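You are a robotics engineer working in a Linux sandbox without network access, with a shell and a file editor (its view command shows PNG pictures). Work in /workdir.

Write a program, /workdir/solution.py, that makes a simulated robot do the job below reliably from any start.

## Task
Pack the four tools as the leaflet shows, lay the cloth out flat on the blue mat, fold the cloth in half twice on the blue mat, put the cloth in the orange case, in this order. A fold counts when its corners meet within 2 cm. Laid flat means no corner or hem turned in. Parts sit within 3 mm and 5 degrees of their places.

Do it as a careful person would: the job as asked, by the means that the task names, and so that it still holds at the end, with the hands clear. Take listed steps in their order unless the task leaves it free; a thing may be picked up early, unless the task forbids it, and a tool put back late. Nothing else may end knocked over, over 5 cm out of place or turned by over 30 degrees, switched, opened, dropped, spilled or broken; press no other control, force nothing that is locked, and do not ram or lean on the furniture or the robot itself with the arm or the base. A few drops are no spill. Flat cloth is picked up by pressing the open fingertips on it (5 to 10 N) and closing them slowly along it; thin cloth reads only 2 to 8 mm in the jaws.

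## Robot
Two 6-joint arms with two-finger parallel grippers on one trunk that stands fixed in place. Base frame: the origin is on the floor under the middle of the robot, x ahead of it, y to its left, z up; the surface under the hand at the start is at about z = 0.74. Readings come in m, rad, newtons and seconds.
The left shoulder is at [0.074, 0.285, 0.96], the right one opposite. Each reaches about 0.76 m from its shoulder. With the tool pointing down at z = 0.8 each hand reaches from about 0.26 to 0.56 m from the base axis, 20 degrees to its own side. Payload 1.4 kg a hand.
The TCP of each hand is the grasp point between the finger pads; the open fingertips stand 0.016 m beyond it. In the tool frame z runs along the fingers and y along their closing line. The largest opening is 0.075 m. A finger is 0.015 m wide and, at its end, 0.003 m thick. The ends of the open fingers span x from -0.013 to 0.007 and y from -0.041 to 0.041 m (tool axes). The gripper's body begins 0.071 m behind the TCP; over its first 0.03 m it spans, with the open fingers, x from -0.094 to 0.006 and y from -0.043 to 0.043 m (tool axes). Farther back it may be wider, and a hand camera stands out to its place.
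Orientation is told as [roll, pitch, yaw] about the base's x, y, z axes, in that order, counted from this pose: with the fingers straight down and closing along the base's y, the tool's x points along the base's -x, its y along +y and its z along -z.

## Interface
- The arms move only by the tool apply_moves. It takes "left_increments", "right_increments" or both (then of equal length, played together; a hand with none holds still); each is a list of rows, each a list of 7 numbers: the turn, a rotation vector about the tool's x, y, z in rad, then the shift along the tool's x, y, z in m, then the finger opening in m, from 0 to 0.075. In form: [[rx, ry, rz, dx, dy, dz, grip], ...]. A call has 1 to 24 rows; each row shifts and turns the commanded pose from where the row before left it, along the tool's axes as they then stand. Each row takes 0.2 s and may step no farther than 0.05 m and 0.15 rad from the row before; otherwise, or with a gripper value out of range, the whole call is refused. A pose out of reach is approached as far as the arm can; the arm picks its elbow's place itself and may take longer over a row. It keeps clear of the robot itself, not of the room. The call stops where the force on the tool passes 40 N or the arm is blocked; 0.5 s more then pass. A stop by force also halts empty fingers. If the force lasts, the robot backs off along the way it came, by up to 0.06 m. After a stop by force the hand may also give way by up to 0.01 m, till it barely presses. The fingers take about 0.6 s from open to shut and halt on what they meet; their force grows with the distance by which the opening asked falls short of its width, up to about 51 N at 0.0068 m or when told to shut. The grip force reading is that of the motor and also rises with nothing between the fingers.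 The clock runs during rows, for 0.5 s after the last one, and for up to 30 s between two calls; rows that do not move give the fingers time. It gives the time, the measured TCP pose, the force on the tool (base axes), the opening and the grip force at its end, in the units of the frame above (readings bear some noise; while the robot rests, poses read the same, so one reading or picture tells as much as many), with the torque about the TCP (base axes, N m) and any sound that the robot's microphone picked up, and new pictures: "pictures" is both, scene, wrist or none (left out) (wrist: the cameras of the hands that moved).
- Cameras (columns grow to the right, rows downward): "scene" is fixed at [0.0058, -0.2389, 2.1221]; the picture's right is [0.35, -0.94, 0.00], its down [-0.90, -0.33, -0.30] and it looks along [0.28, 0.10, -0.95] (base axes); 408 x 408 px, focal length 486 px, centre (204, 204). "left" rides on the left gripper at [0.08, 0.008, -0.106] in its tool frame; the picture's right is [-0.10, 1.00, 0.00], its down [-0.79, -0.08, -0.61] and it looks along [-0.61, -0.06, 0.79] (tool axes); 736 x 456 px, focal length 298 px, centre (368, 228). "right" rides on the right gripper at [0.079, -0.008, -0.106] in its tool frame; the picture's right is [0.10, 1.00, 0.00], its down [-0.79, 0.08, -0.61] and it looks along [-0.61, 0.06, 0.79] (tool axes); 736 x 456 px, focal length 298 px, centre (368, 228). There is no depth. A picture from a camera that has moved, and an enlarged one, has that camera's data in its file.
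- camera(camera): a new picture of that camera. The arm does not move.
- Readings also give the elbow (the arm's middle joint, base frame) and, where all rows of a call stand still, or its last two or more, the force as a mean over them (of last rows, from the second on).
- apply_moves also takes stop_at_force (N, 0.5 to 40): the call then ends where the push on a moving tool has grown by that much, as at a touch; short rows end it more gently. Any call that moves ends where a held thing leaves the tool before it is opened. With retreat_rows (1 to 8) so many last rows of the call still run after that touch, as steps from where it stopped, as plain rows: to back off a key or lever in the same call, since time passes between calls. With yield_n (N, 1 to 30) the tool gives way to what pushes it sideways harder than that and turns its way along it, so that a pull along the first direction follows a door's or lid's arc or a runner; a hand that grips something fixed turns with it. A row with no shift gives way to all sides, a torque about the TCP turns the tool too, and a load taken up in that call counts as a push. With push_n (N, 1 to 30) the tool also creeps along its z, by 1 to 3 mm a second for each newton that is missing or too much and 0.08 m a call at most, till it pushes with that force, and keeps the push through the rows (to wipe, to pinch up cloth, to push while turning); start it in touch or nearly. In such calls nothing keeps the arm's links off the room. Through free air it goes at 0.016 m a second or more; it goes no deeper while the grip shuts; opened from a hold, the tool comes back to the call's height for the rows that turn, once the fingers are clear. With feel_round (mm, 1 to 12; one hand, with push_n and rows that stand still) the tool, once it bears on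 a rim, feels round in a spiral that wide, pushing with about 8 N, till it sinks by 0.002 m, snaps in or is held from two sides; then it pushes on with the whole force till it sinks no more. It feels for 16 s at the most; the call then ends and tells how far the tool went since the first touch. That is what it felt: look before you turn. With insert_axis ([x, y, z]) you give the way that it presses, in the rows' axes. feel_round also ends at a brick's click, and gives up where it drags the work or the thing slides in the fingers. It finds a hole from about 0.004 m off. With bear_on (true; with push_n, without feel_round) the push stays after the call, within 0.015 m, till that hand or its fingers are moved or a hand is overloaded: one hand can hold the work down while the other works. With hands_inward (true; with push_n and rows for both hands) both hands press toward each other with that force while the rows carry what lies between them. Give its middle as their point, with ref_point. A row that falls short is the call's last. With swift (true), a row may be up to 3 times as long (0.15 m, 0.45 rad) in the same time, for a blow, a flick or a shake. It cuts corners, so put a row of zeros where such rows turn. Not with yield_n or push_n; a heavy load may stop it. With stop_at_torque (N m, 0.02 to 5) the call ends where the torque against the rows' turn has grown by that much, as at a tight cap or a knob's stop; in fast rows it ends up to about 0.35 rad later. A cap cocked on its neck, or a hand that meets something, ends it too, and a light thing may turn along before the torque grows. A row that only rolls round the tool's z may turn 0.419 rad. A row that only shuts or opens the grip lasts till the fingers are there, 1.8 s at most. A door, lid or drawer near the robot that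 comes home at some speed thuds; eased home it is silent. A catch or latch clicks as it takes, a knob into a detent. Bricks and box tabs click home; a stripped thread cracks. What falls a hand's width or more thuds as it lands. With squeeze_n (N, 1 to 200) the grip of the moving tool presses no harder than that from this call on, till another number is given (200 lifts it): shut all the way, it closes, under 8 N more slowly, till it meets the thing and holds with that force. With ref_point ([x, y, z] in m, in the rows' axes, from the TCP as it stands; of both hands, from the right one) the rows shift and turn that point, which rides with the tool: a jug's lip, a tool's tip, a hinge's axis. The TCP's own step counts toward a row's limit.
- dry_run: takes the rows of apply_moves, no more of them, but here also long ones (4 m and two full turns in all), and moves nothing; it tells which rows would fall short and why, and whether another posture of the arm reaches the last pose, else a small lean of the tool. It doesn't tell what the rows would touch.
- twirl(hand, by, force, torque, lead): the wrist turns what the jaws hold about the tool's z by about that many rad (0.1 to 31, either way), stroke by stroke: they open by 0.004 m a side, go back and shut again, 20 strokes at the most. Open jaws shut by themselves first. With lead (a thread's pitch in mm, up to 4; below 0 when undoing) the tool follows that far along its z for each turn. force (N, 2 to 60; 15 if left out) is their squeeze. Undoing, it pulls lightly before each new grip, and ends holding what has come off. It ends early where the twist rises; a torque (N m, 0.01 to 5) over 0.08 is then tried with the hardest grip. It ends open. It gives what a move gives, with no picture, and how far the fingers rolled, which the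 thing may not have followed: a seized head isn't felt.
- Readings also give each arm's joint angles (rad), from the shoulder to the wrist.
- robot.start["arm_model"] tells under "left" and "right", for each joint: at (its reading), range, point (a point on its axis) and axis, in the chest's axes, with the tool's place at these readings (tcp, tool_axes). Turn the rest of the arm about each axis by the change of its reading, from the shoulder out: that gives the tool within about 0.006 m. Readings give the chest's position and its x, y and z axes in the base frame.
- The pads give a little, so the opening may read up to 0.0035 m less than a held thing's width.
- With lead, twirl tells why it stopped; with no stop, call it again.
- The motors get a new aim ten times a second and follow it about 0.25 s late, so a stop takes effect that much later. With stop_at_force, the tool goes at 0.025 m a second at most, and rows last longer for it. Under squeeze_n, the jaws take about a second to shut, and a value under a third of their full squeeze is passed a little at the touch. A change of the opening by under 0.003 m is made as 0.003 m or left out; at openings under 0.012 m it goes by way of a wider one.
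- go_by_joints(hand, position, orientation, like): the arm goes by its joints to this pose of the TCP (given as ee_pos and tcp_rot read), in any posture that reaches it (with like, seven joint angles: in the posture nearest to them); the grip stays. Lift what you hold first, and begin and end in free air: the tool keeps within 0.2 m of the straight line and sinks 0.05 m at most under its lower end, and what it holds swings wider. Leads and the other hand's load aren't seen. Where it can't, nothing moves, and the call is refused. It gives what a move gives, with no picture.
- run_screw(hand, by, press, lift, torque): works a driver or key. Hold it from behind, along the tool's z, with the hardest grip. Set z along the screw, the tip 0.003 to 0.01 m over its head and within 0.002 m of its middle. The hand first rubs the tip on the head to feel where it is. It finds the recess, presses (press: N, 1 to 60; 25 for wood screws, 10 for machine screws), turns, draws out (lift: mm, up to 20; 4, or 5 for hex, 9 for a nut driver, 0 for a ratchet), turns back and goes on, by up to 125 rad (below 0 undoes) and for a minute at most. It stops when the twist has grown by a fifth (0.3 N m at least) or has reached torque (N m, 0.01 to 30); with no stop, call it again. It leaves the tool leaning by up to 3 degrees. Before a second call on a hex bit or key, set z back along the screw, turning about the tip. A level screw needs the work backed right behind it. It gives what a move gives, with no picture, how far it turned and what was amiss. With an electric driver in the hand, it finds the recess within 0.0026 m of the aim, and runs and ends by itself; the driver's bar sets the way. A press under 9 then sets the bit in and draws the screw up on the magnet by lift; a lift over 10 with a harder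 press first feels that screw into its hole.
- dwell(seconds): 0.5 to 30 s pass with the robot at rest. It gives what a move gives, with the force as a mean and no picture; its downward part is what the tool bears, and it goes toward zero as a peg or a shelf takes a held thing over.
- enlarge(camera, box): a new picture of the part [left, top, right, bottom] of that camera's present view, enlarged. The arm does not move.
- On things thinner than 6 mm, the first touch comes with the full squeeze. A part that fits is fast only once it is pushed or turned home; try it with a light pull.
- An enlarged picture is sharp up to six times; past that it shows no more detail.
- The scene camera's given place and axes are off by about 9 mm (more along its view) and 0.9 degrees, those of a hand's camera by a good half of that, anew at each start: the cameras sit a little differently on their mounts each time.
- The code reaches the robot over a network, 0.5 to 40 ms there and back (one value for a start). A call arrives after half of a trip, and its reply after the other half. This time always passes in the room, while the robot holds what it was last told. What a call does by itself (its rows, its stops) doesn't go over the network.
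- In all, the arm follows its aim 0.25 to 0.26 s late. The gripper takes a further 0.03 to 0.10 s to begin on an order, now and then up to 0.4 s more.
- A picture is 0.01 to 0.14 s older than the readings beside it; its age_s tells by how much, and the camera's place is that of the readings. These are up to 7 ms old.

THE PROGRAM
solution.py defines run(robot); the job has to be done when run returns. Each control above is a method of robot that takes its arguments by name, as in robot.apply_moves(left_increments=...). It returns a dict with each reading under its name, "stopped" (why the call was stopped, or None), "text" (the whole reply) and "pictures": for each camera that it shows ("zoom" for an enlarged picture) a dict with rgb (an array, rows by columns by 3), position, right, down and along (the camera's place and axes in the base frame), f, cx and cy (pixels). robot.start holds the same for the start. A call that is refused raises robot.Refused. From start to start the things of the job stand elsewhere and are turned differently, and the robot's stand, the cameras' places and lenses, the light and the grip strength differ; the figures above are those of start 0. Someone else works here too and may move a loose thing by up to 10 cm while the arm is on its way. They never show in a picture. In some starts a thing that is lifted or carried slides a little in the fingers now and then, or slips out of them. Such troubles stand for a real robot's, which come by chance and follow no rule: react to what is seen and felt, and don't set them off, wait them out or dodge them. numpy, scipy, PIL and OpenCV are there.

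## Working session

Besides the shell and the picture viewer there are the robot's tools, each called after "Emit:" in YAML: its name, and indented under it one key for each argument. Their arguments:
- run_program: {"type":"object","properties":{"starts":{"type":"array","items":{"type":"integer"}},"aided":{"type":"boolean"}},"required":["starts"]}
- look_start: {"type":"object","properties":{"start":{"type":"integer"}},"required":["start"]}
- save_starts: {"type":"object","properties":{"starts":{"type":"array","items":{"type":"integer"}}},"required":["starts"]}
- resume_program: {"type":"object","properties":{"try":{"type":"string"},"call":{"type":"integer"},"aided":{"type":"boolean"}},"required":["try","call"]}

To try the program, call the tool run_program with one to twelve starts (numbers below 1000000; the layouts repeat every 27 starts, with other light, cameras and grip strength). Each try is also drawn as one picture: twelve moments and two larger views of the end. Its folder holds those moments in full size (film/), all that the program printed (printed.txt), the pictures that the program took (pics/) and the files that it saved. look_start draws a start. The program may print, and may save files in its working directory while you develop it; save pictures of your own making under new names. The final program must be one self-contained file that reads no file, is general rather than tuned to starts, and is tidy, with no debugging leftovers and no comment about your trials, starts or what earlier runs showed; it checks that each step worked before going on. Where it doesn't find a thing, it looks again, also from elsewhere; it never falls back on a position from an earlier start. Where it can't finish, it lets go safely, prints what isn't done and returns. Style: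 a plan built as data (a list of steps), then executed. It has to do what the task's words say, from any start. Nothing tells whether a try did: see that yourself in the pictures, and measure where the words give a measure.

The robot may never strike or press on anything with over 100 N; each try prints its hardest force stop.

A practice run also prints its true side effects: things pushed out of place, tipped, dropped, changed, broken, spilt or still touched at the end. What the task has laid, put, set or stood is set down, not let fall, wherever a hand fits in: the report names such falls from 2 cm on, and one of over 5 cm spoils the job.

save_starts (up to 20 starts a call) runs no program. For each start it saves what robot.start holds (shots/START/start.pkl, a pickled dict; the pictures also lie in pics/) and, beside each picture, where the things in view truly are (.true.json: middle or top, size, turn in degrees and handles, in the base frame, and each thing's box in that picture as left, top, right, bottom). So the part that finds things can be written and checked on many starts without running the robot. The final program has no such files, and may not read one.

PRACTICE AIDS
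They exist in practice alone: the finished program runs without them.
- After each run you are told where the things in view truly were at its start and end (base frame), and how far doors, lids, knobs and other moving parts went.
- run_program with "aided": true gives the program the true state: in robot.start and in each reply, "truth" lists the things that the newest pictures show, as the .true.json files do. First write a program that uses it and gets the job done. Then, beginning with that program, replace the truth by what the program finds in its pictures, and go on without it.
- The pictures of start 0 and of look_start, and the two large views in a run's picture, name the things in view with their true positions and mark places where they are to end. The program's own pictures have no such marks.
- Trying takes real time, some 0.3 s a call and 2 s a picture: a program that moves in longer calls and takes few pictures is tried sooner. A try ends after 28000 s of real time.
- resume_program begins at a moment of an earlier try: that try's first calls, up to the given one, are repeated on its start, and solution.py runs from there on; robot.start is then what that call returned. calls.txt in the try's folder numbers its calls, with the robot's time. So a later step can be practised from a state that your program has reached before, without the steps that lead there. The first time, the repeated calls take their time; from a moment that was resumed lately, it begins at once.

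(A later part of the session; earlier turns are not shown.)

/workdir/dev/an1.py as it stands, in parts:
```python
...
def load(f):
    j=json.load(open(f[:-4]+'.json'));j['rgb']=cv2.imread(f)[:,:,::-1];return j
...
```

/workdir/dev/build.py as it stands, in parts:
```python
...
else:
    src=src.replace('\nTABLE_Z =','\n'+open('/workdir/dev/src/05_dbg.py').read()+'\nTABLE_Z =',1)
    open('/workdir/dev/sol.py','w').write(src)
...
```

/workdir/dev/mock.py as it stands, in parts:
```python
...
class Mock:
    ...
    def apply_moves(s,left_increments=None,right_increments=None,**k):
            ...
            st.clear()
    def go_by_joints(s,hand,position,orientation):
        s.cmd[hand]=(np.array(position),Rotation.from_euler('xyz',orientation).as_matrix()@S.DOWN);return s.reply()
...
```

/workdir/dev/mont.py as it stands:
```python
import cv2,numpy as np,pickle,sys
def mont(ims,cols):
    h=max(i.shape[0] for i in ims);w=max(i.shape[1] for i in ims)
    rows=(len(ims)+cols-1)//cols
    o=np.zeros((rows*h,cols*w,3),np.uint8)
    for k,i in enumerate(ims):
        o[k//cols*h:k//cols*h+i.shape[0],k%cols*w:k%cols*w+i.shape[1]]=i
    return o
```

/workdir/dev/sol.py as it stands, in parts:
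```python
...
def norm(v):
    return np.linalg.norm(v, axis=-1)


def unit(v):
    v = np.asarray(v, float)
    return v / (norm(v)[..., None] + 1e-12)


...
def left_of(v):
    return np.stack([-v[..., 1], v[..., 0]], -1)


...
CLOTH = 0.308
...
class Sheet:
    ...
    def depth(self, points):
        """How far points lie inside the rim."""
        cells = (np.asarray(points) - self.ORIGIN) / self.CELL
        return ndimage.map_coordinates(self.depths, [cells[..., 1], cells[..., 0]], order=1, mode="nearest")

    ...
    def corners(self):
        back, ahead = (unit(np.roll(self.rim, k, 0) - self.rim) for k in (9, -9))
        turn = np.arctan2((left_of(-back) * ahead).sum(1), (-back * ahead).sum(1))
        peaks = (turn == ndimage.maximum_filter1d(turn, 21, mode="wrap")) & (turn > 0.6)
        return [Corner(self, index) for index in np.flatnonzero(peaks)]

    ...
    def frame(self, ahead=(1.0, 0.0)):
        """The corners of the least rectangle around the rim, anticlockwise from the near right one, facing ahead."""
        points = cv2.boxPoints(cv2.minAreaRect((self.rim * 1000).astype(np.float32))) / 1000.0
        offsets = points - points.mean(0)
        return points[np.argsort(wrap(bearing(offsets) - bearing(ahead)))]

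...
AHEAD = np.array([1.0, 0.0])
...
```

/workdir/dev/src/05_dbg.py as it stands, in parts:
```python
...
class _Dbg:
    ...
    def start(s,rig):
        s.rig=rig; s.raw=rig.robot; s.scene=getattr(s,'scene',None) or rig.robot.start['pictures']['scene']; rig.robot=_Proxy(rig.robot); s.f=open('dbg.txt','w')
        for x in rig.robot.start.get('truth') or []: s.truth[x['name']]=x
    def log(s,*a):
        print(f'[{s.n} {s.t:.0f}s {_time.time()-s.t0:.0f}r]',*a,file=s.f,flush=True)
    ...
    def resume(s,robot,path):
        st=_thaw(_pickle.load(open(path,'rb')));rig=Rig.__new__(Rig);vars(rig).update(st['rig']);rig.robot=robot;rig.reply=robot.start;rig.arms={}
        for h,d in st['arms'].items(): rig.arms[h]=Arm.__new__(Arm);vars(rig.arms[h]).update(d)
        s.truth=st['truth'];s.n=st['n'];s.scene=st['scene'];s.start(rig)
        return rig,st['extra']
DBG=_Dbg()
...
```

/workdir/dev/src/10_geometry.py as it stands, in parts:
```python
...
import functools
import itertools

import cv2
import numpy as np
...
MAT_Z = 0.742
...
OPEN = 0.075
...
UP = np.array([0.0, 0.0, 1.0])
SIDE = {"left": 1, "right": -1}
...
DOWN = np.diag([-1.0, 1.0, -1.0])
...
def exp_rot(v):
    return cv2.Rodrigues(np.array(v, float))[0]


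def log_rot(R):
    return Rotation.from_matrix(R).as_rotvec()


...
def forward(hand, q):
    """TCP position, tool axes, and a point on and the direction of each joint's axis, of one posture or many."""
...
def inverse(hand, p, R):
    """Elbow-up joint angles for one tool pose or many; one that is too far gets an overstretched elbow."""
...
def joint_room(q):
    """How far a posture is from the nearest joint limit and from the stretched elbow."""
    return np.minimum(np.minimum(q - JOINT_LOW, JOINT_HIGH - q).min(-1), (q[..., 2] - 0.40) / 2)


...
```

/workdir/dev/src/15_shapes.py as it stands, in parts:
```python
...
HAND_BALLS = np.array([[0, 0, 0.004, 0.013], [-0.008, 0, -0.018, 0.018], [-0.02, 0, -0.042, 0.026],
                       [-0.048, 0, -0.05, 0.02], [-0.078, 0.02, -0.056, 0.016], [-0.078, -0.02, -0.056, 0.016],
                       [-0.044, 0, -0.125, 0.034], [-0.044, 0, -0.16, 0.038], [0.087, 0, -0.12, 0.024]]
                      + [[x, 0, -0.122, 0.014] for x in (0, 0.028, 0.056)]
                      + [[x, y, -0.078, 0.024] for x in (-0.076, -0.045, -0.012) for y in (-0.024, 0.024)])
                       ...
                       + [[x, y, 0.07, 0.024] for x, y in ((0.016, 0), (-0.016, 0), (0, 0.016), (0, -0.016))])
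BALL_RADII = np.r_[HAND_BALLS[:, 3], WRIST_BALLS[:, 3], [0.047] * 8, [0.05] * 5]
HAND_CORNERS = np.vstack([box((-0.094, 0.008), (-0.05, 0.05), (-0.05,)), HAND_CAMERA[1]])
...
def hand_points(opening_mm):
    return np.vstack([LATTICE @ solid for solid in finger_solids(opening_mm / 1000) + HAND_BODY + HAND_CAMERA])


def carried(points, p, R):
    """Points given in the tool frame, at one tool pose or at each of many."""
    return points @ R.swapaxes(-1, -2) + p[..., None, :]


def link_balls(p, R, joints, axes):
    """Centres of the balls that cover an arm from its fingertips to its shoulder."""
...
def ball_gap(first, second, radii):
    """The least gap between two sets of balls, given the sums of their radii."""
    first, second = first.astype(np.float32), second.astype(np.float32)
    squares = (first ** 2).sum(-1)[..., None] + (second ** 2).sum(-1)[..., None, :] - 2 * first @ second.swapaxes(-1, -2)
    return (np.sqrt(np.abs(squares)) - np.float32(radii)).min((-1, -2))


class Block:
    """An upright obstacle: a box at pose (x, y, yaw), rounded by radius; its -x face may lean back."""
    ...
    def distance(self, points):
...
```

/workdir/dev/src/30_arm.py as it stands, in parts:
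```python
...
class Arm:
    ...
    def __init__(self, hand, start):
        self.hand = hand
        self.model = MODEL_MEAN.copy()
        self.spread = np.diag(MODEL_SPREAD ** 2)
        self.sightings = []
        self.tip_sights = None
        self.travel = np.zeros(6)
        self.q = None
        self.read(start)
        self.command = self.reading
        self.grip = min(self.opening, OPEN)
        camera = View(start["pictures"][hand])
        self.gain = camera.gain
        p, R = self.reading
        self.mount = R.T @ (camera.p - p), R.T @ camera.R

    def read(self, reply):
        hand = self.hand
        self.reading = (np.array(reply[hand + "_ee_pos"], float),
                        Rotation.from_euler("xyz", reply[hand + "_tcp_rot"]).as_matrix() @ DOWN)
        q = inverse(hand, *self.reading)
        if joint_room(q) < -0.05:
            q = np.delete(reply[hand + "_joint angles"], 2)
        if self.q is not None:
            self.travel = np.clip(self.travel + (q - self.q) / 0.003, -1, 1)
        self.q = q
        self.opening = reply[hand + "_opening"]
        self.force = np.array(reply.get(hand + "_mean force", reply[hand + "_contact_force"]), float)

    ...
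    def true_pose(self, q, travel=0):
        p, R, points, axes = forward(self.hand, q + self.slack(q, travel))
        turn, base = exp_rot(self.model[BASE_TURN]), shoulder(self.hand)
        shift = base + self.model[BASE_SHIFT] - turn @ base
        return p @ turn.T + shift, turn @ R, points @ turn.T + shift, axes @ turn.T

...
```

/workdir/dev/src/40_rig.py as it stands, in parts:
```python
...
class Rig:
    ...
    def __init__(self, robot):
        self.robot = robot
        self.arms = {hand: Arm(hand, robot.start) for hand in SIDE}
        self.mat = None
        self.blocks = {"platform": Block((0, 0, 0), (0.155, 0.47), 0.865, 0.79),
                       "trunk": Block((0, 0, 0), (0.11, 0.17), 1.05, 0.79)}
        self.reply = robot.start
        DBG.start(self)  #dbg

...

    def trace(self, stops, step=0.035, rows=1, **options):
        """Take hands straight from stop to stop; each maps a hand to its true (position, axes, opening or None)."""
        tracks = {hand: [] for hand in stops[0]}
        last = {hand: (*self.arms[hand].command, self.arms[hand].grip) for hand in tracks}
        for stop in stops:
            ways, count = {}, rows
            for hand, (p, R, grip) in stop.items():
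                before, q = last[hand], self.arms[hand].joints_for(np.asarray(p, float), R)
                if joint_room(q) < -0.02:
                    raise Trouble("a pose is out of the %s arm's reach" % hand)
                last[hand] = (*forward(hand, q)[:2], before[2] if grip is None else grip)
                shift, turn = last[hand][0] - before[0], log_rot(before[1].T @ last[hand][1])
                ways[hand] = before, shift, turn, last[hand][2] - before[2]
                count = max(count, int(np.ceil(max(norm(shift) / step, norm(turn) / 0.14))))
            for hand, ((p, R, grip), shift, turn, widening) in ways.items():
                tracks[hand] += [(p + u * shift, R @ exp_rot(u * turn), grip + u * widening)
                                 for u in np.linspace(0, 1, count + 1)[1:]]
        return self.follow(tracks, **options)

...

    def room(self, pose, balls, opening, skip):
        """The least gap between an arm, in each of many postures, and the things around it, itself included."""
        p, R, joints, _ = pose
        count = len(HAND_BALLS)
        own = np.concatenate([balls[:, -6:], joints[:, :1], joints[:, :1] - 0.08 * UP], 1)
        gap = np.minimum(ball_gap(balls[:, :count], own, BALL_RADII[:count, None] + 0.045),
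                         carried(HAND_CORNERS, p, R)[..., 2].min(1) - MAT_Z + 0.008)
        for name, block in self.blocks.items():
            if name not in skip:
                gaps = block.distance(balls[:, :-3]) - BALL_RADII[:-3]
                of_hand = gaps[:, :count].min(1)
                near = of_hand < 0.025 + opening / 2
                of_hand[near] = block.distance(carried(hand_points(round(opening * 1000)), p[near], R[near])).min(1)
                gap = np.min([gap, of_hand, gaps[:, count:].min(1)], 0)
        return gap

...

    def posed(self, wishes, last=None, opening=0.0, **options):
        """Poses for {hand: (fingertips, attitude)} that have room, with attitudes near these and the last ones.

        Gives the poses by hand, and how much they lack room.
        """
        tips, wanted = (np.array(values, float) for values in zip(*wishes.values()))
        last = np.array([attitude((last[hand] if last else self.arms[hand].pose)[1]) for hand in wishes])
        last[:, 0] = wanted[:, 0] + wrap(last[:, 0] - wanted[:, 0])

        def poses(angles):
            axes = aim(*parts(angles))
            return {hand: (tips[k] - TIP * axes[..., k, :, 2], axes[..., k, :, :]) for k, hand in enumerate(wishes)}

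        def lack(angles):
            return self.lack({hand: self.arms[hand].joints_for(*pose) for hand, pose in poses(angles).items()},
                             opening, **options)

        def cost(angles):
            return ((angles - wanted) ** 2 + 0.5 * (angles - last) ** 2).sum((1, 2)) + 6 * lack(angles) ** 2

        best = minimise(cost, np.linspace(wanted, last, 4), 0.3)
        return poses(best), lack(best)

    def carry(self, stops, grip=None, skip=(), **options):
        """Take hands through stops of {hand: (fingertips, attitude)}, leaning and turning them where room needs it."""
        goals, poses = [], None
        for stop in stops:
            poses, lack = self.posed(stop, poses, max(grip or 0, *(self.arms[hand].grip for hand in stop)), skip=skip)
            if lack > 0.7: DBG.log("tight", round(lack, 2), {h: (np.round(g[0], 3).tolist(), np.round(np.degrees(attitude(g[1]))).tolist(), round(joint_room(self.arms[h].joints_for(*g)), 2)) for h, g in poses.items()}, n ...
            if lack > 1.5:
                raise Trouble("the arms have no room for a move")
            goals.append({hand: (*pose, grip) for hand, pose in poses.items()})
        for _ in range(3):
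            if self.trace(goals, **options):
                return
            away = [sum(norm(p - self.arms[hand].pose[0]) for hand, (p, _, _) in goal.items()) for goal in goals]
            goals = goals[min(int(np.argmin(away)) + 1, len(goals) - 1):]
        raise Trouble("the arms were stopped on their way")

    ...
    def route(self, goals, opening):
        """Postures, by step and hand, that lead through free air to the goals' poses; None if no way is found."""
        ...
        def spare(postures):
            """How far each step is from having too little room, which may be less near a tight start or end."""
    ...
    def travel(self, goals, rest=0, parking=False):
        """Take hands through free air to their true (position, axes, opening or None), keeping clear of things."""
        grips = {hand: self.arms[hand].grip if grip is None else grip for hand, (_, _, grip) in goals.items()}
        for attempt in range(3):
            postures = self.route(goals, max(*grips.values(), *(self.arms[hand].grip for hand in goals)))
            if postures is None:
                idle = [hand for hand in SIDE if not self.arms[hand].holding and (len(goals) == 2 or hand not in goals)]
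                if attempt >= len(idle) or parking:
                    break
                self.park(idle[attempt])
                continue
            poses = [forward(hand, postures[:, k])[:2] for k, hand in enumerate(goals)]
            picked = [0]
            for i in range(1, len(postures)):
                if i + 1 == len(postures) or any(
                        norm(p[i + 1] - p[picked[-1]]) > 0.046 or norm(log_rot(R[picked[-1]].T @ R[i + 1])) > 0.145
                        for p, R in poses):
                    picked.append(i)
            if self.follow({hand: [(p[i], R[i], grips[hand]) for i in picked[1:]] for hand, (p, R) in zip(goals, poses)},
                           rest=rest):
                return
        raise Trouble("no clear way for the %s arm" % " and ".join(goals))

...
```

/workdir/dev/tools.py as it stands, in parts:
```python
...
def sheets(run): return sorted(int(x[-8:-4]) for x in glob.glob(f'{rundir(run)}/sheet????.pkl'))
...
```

```bash
cd /workdir/dev && cat > q7.py <<'EOF'
from tools import *
D=pickle.load(open('/tmp/sheets.pkl','rb'))
rows=[]
for k,(r,c,sh,t,tr,mat) in enumerate(D):
    sh.depths=sh.depths.astype(np.float32)
    C=np.array(t['own_corners'])[:,:2];tr=AHEAD if tr is None else tr
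    hind=(sh.rim@tr).max();cs=sh.corners()
    for a,b in itertools.permutations(cs,2):
        e=np.array([a.point,b.point]);L=norm(e[1]-e[0]);inw=left_of(unit(e[1]-e[0]));bey=((e[0]-sh.rim)@inw).max()
        if L<0.17 or bey>0.12: continue
        d=norm(e[:,None]-C);i=d.argmin(1);best=min(max(d[0,x],d[1,y]) for x in range(4) for y in range(4) if (x-y)%2)
        line=np.linspace(e[0],e[1],21)[2:-2];dent=max(-sh.depth(line).min(),0)
        rows.append((k,best,max(CLOTH-L,0),max(L-CLOTH,0),bey,dent,min(a.flaw,2.5)+min(b.flaw,2.5),max(min(a.flaw,2.5),min(b.flaw,2.5)),(hind-e@tr).sum(),abs(inw[1]),sh.area/CLOTH**2,abs(a.angle-np.pi/2)+abs(b.angle-np.pi/2)))
R=np.array(rows);np.save('/tmp/edges.npy',R);print(R.shape)
y=R[:,1]<0.022;K=R[:,0].astype(int)
print('sheets with a true edge',len(set(K[y])),'of',len(D))
def score(w):
    s=R[:,2:]@w;ok=0
    for k in set(K[y]): m=np.flatnonzero(K==k);ok+=y[m[s[m].argmin()]]
    return ok
print('old',score(np.array([1,1,1.5,0,0.015,0,0.15,0,0,0])))
from scipy.optimize import minimize
X=R[:,2:];sd=X.std(0)
def nll(w):
    z=-(X/sd)@w[:-1]+w[-1];return np.logaddexp(0,-z*(2*y-1)).sum()+0.05*(w[:-1]**2).sum()
w=minimize(nll,np.zeros(11)).x;print(np.round(w[:-1]/sd,1),w[-1],score(w[:-1]/sd))
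for w in ([3,3,1.5,0,0.015,0,0.15,0,0,0],[3,3,1.5,0,0.03,0,0.08,0,0,0],[3,3,1,0,0.03,0,0.05,0,0,0],[2,2,1,0.5,0.03,0,0.05,0,0,0],[2,2,1,0,0.02,0,0.1,0,0,0]): print(w,score(np.array(w)))
EOF
python q7.py
```

```text
(1408, 12)
sheets with a true edge 144 of 183
old 110
[ 20.6 121.   26.5 -16.    0.    0.9   1.3  -0.1  -1.6   0. ] 1.3026719000090596 109
[3, 3, 1.5, 0, 0.015, 0, 0.15, 0, 0, 0] 109
[3, 3, 1.5, 0, 0.03, 0, 0.08, 0, 0, 0] 108
[3, 3, 1, 0, 0.03, 0, 0.05, 0, 0, 0] 106
[2, 2, 1, 0.5, 0.03, 0, 0.05, 0, 0, 0] 109
[2, 2, 1, 0, 0.02, 0, 0.1, 0, 0, 0] 112
```

```bash
cd /workdir/dev && cat > q8.py <<'EOF'
from tools import *
D=pickle.load(open('/tmp/sheets.pkl','rb'))
for k,(r,c,sh,t,tr,mat) in enumerate(D):
    if t['lies_open']<0.88: continue
    sh.depths=sh.depths.astype(np.float32)
    f=sh.frame();q=np.array([sh.rim[(sh.rim@unit(x-f.mean(0))).argmax()] for x in f]);q=np.roll(q,-1,0)
    s=np.roll(q,-1,0)-q;dent=-sh.depth(np.linspace(q,q+s,21,axis=1)[:,2:-2]).min(1)
    C=np.array(t['own_corners']);ts=norm(C-np.roll(C,1,0))
    print(r[-7:],c,t['lies_open'],t['top_z'],'A%.3f'%(sh.area/CLOTH**2),(norm(s)*1000).astype(int),(dent*1000).astype(int),(norm(q[:,None]-C[:,:2]).min(1)*1000).astype(int),int(tr[0]))
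EOF
python q8.py | sort -k3 -n -r | head -50
```

```text
start18 196 0.97 0.759 A0.988 [295 308 302 307] [ 0  1 23 -6] [2 2 3 4] 1
start14 205 0.97 0.758 A0.995 [311 302 296 294] [-1  0  9 -2] [2 5 2 5] 1
start14 190 0.97 0.758 A0.994 [310 305 294 299] [-1  0 12 -2] [3 4 2 4] 1
_start0 96 0.97 0.756 A1.003 [303 308 306 307] [-5  3 21 -3] [5 3 3 1] 1
start25 161 0.96 0.755 A1.002 [307 307 293 301] [ 6 -3  0 -1] [0 4 3 3] -1
start18 154 0.96 0.758 A0.989 [299 320 300 314] [ 6 -2 29 -4] [ 4 14  2  3] 1
start14 166 0.96 0.758 A0.984 [311 310 289 299] [-3  1 20 -2] [2 6 3 5] 1
start14 152 0.96 0.758 A0.988 [313 311 293 299] [ 0  0 17 -1] [1 4 3 4] 1
start14 140 0.96 0.762 A0.987 [310 295 289 300] [ 0  4  6 -3] [1 5 2 9] 1
_start5 144 0.96 0.772 A0.970 [308 308 290 313] [ 0 -3 40 -3] [4 5 2 3] 1
_start4 182 0.96 0.758 A0.988 [299 305 301 319] [26 -5  0  1] [11  5  0  3] -1
_start4 170 0.96 0.758 A0.992 [304 303 296 319] [19 -6  2  4] [12  5  5  2] -1
start18 141 0.95 0.76 A0.991 [296 307 305 313] [ 3  0 22 -5] [3 7 2 3] 1
start14 111 0.95 0.766 A0.987 [296 305 279 310] [13  2 -5 -5] [ 3  4  2 28] -1
_start8 200 0.95 0.757 A0.995 [305 304 305 308] [-2 -2 16  1] [4 6 4 3] 1
_start4 198 0.95 0.759 A0.978 [314 304 298 307] [ 5 -3 15  3] [12  5  3  2] 1
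_start0 84 0.95 0.756 A0.988 [299 296 303 306] [-5  5 12 -3] [5 3 2 1] 1
_start0 113 0.95 0.759 A0.986 [302 310 302 305] [-5  0 28 -1] [6 4 2 1] 1
start18 185 0.94 0.757 A0.972 [294 299 313 314] [24  0 -1 -3] [4 1 1 3] -1
_start5 129 0.94 0.762 A0.968 [297 305 286 310] [  6 -12  21  -4] [3 8 5 3] 1
start18 167 0.93 0.76 A0.966 [298 316 296 312] [ 4 -2 33 -6] [ 4 12  2  4] 1
_start5 161 0.93 0.772 A0.945 [307 307 285 310] [-2 -3 48 -3] [3 5 2 3] 1
_start0 136 0.93 0.757 A0.977 [304 311 305 284] [ 4  1  1 -2] [11  3  2  1] -1
start14 122 0.92 0.764 A0.967 [292 300 277 308] [18  0 -5 -7] [ 3  6  3 22] -1
_start7 93 0.92 0.763 A0.944 [301 297 287 316] [ 1  0 29  0] [1 6 3 3] 1
_start7 87 0.92 0.763 A0.944 [303 295 287 313] [-1  0 28  0] [1 5 3 4] 1
_start5 194 0.92 0.769 A0.964 [294 300 313 311] [25  2 -3 -5] [ 4 17  2  3] -1
start25 150 0.91 0.762 A0.944 [312 279 292 280] [ 0 -2  2  2] [0 4 3 4] -1
start19 90 0.91 0.771 A0.934 [303 308 285 311] [-2 -5 44 -3] [1 5 3 2] 1
start19 77 0.91 0.765 A0.941 [297 308 289 310] [-1 -6 35 -2] [1 4 2 3] 1
start19 170 0.91 0.763 A0.943 [282 309 309 294] [24 -2  0 -4] [2 4 3 3] -1
start18 123 0.91 0.773 A0.949 [261 278 307 310] [17 -3 -4 -4] [ 5 33  2  3] -1
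start18 117 0.91 0.773 A0.950 [261 279 307 307] [15 -4 -4 -3] [ 5 34  2  3] -1
start18 111 0.91 0.773 A0.949 [263 280 305 307] [14 -4 -4 -4] [ 6 34  2  3] -1
start14 100 0.91 0.764 A0.946 [303 284 293 274] [ 5 -1 -2 -2] [2 4 4 9] -1
start19 180 0.9 0.765 A0.947 [278 309 311 296] [22 -2 -2 -6] [12  7  3  3] -1
start19 139 0.9 0.769 A0.923 [300 308 289 296] [-1 -6 39 -1] [2 4 4 2] 1
start19 133 0.9 0.769 A0.924 [300 308 290 297] [ 1 -5 39 -2] [2 4 4 2] 1
start18 151 0.9 0.757 A0.930 [290 280 294 286] [-1  1 12 -8] [ 3  6 12 11] 1
start19 65 0.89 0.768 A0.912 [282 297 293 303] [ 2 -9 31 -3] [3 5 4 3] 1
_start5 182 0.89 0.764 A0.928 [306 261 330 295] [ 9  5 -3  7] [ 2 12  2 15] -1
_start4 156 0.89 0.768 A0.920 [306 294 285 288] [ 9 -6  7 15] [14  4 10  4] -1
start18 127 0.88 0.773 A0.902 [261 286 297 298] [-3 20 -4  3] [13 22  4  2] -1
start11 183 0.88 0.767 A0.904 [310 310 294 258] [ 2 -5 25 -2] [ 3  4  3 44] 1
start11 171 0.88 0.768 A0.910 [308 309 303 258] [ 3 -6 23 -1] [ 4  4  4 23] 1
_start7 73 0.88 0.768 A0.911 [282 311 288 312] [14  1 24  0] [ 2 20  4  4] 1
_start5 111 0.88 0.773 A0.936 [280 301 295 312] [21 -1 -3 -3] [4 5 2 4] -1
_start5 107 0.88 0.773 A0.936 [279 301 295 313] [22  0 -3 -4] [5 4 2 5] -1
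```

```bash
cd /workdir/dev && cp -r src src_025 && python - <<'EOF'
import re
def sub(path,old,new,count=1):
    s=open(path).read()
    assert old in s,(path,old[:60])
    open(path,'w').write(s.replace(old,new,count))
def between(path,a,b,new):
    s=open(path).read();i=s.index(a);j=s.index(b,i) if b else len(s)
    open(path,'w').write(s[:i]+new+s[j:])
open('ed.py','w').write('''def sub(path,old,new,count=1):
    path='/workdir/dev/'+path;s=open(path).read()
    assert old in s,(path,old[:60])
    open(path,'w').write(s.replace(old,new,count))
def between(path,a,b,new):
    path='/workdir/dev/'+path;s=open(path).read();i=s.index(a);j=s.index(b,i) if b else len(s)
    open(path,'w').write(s[:i]+new+s[j:])
''')
sub('src/10_geometry.py','import itertools\n','import itertools\nimport re\n')
sub('src/15_shapes.py','[0.047] * 8','[0.05] * 8')
sub('src/15_shapes.py','[0.05] * 8, [0.05] * 5','[0.05] * 13')
sub('src/30_arm.py','''        self.command = self.reading
''','''        self.command, self.adrift = self.reading, False
''')
sub('src/30_arm.py','''        q = inverse(hand, *self.reading)
        if joint_room(q) < -0.05:
            q = np.delete(reply[hand + "_joint angles"], 2)
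''','''        self.angles = [float(angle) for angle in reply[hand + "_joint angles"]]
        q = inverse(hand, *self.reading)
        if joint_room(q) < -0.05:
            q = np.delete(self.angles, 2)
''')
open('src/15_shapes.py','a').write('''
BODY = [Block((0, 0, 0), (0.155, 0.47), 0.865, 0.79), Block((0, 0, 0), (0.11, 0.17), 1.05, 0.79)]

''')
between('src/40_rig.py','        self.blocks = {"platform"','    def trace(','''        self.blocks = {}
        DBG.start(self)  #dbg

    def take_in(self, reply):
        for arm in self.arms.values():
            arm.read(reply)

    def play(self, tracks, **options):
        """One call of rows that lead through tracks; tell whether all of them ran."""
        ways = {hand: [(*self.arms[hand].command, self.arms[hand].grip)] + track for hand, track in tracks.items()}
        rows = {hand + "_increments": [np.r_[log_rot(R0.T @ R), R0.T @ (p - p0), np.clip(grip, 0, OPEN)].round(7).tolist()
                                       for (p0, R0, _), (p, R, grip) in zip(way, way[1:])] for hand, way in ways.items()}
        reply = self.robot.apply_moves(pictures="none", **rows, **options)
        self.take_in(reply)
        shortfalls = {key.split()[0]: str(note) for key, note in reply.items() if "out of reach" in key}
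        notes = " ".join([reply["stopped"] or "", *shortfalls.values()])
        last = min(map(int, re.findall(r"row (\\d+)", notes)), default=24)
        for hand, way in ways.items():
            arm = self.arms[hand]
            (p0, R0, _), (p, R, arm.grip) = way[:max(last, 1) + 1][-2:]
            short = re.search(r"short by ([\\d.]+) m", shortfalls.get(hand, ""))
            share = min(float(short[1]) / (norm(p - p0) + 1e-9), 1) if short else 0
            arm.command = arm.reading if reply["stopped"] else (p + share * (p0 - p), R @ exp_rot(share * log_rot(R.T @ R0)))
            arm.adrift |= bool(notes.strip())
        self.jammed = "other arm" in notes
        return not notes.strip()

    def follow(self, tracks, rest=0, **options):
        """Follow lists of (reading position, reading axes, opening), one list a hand; tell whether all of it ran."""
        tracks = {hand: track + track[-1:] * rest for hand, track in tracks.items()}
        return all(self.play({hand: track[first:first + 24] for hand, track in tracks.items()}, **options)
                   for first in range(0, len(next(iter(tracks.values()))), 24))

    def recover(self):
        """After a call that was cut short, in free air: part jammed arms, and tell the robot where its aim is taken to be."""
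        if self.jammed:
            self.follow({hand: [(arm.command[0] + [0.0, 0.02 * SIDE[hand], 0.008], arm.command[1], arm.grip)]
                         for hand, arm in self.arms.items()})
        for hand, arm in self.arms.items():
            if arm.adrift:
                p, R = arm.command
                try:
                    self.take_in(self.robot.go_by_joints(hand=hand, position=p.tolist(), like=arm.angles,
                                                         orientation=Rotation.from_matrix(R @ DOWN).as_euler("xyz").tolist()))
                    arm.adrift = False
                except self.robot.Refused as refusal:
                    DBG.log("!! refused", refusal)  #dbg
                    continue

''')
sub('src/40_rig.py','        self.blocks = {}\n','        self.blocks, self.jammed = {}, False\n')
between('src/40_rig.py','    def room(','    def posed(','''    def room(self, pose, balls, opening, blocks):
        """The least gap between an arm, in each of many postures, and some blocks."""
        p, R, count, gap = pose[0], pose[1], len(HAND_BALLS), np.ones(len(balls))
        for block in blocks:
            gaps = block.distance(balls[:, :-3]) - BALL_RADII[:-3]
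            of_hand = gaps[:, :count].min(1)
            near = of_hand < 0.025 + opening / 2
            of_hand[near] = block.distance(carried(hand_points(round(opening * 1000)), p[near], R[near])).min(1)
            gap = np.min([gap, of_hand, gaps[:, count:].min(1)], 0)
        return gap

    def gaps(self, postures, opening, skip=(), commands=None):
        """For many postures of one arm or both: each arm's room, and the gap between the arms.

        The robot keeps clear of itself where it reckons its commanded postures to be, so those gaps count too.
        """
        found, balls, count = [], {}, len(HAND_BALLS)
        blocks = BODY + [block for name, block in self.blocks.items() if name not in skip]
        for hand, arm in self.arms.items():
            pose = arm.true_pose(np.reshape(postures.get(hand, arm.q), (-1, 6)))
            reckoned = forward(hand, np.reshape((commands or postures).get(hand, arm.q), (-1, 6)))
            true, told = balls[hand] = np.array([link_balls(*pose), link_balls(*reckoned)])
            if hand in postures:
                own = np.concatenate([told[:, -6:], reckoned[2][:, :1], reckoned[2][:, :1] - 0.08 * UP], 1)
                found.append(np.min([ball_gap(told[:, :count], own, BALL_RADII[:count, None] + 0.045),
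                                     carried(HAND_CORNERS, *pose[:2])[..., 2].min(1) - MAT_Z + 0.008,
                                     self.room(pose, true, opening, blocks), self.room(reckoned, told, opening, BODY)], 0))
        if not set(skip) & set(SIDE):
            found.append(ball_gap(*balls.values(), BALL_RADII[:, None] + BALL_RADII).min(0))
        return np.stack(found, -1).reshape(next(iter(postures.values())).shape[:-1] + (-1,))

    def lack(self, postures, opening, skip=(), gap=0.018, slack=0.07, commands=None):
        """How much postures lack room or reach: zero if they have plenty, one if they have none to spare."""
        reach = np.stack([joint_room(q) for q in (commands or postures).values()], -1)
        gaps = self.gaps(postures, opening, skip, commands)
        return norm(np.maximum(1 - np.concatenate([gaps / gap, reach / slack], -1), 0))

''')
sub('src/40_rig.py','''            if self.trace(goals, **options):
                return
''','''            if self.trace(goals, **options):
                return
            self.recover()
''')
sub('src/40_rig.py','''        for attempt in range(3):
            postures = self.route(''','''        for attempt in range(3):
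            self.recover()
            postures = self.route(''')
sub('src/05_dbg.py',"rig.reply=robot.start;","rig.jammed=False;")
sub('src/05_dbg.py',"vars(rig.arms[h]).update(d)","rig.arms[h].adrift=False;vars(rig.arms[h]).update(d)")
sub('mock.py','def go_by_joints(s,hand,position,orientation):','def go_by_joints(s,hand,position,orientation,like=None):')
EOF
grep -n "reply" src/*.py | grep -v "30_arm\|05_dbg" | head -20; grep -h "STOP" ../runs/025_*/dbg.txt | head -3 | cut -c1-200
```

```text
src/40_rig.py:13:    def take_in(self, reply):
src/40_rig.py:15:            arm.read(reply)
src/40_rig.py:22:        reply = self.robot.apply_moves(pictures="none", **rows, **options)
src/40_rig.py:23:        self.take_in(reply)
src/40_rig.py:24:        shortfalls = {key.split()[0]: str(note) for key, note in reply.items() if "out of reach" in key}
src/40_rig.py:25:        notes = " ".join([reply["stopped"] or "", *shortfalls.values()])
src/40_rig.py:32:            arm.command = arm.reading if reply["stopped"] else (p + share * (p0 - p), R @ exp_rot(share * log_rot(R.T @ R0)))
[44 82s 439r] !! STOP stopped in row 4 (right hand): the held thing left the tool; the commanded pose is now the measured one
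[144 241s 808r] !! STOP stopped in row 2 (left hand): the held thing left the tool; the commanded pose is now the measured one
[153 252s 843r] !! STOP stopped in row 2 (right hand): the held thing left the tool; the commanded pose is now the measured one
```

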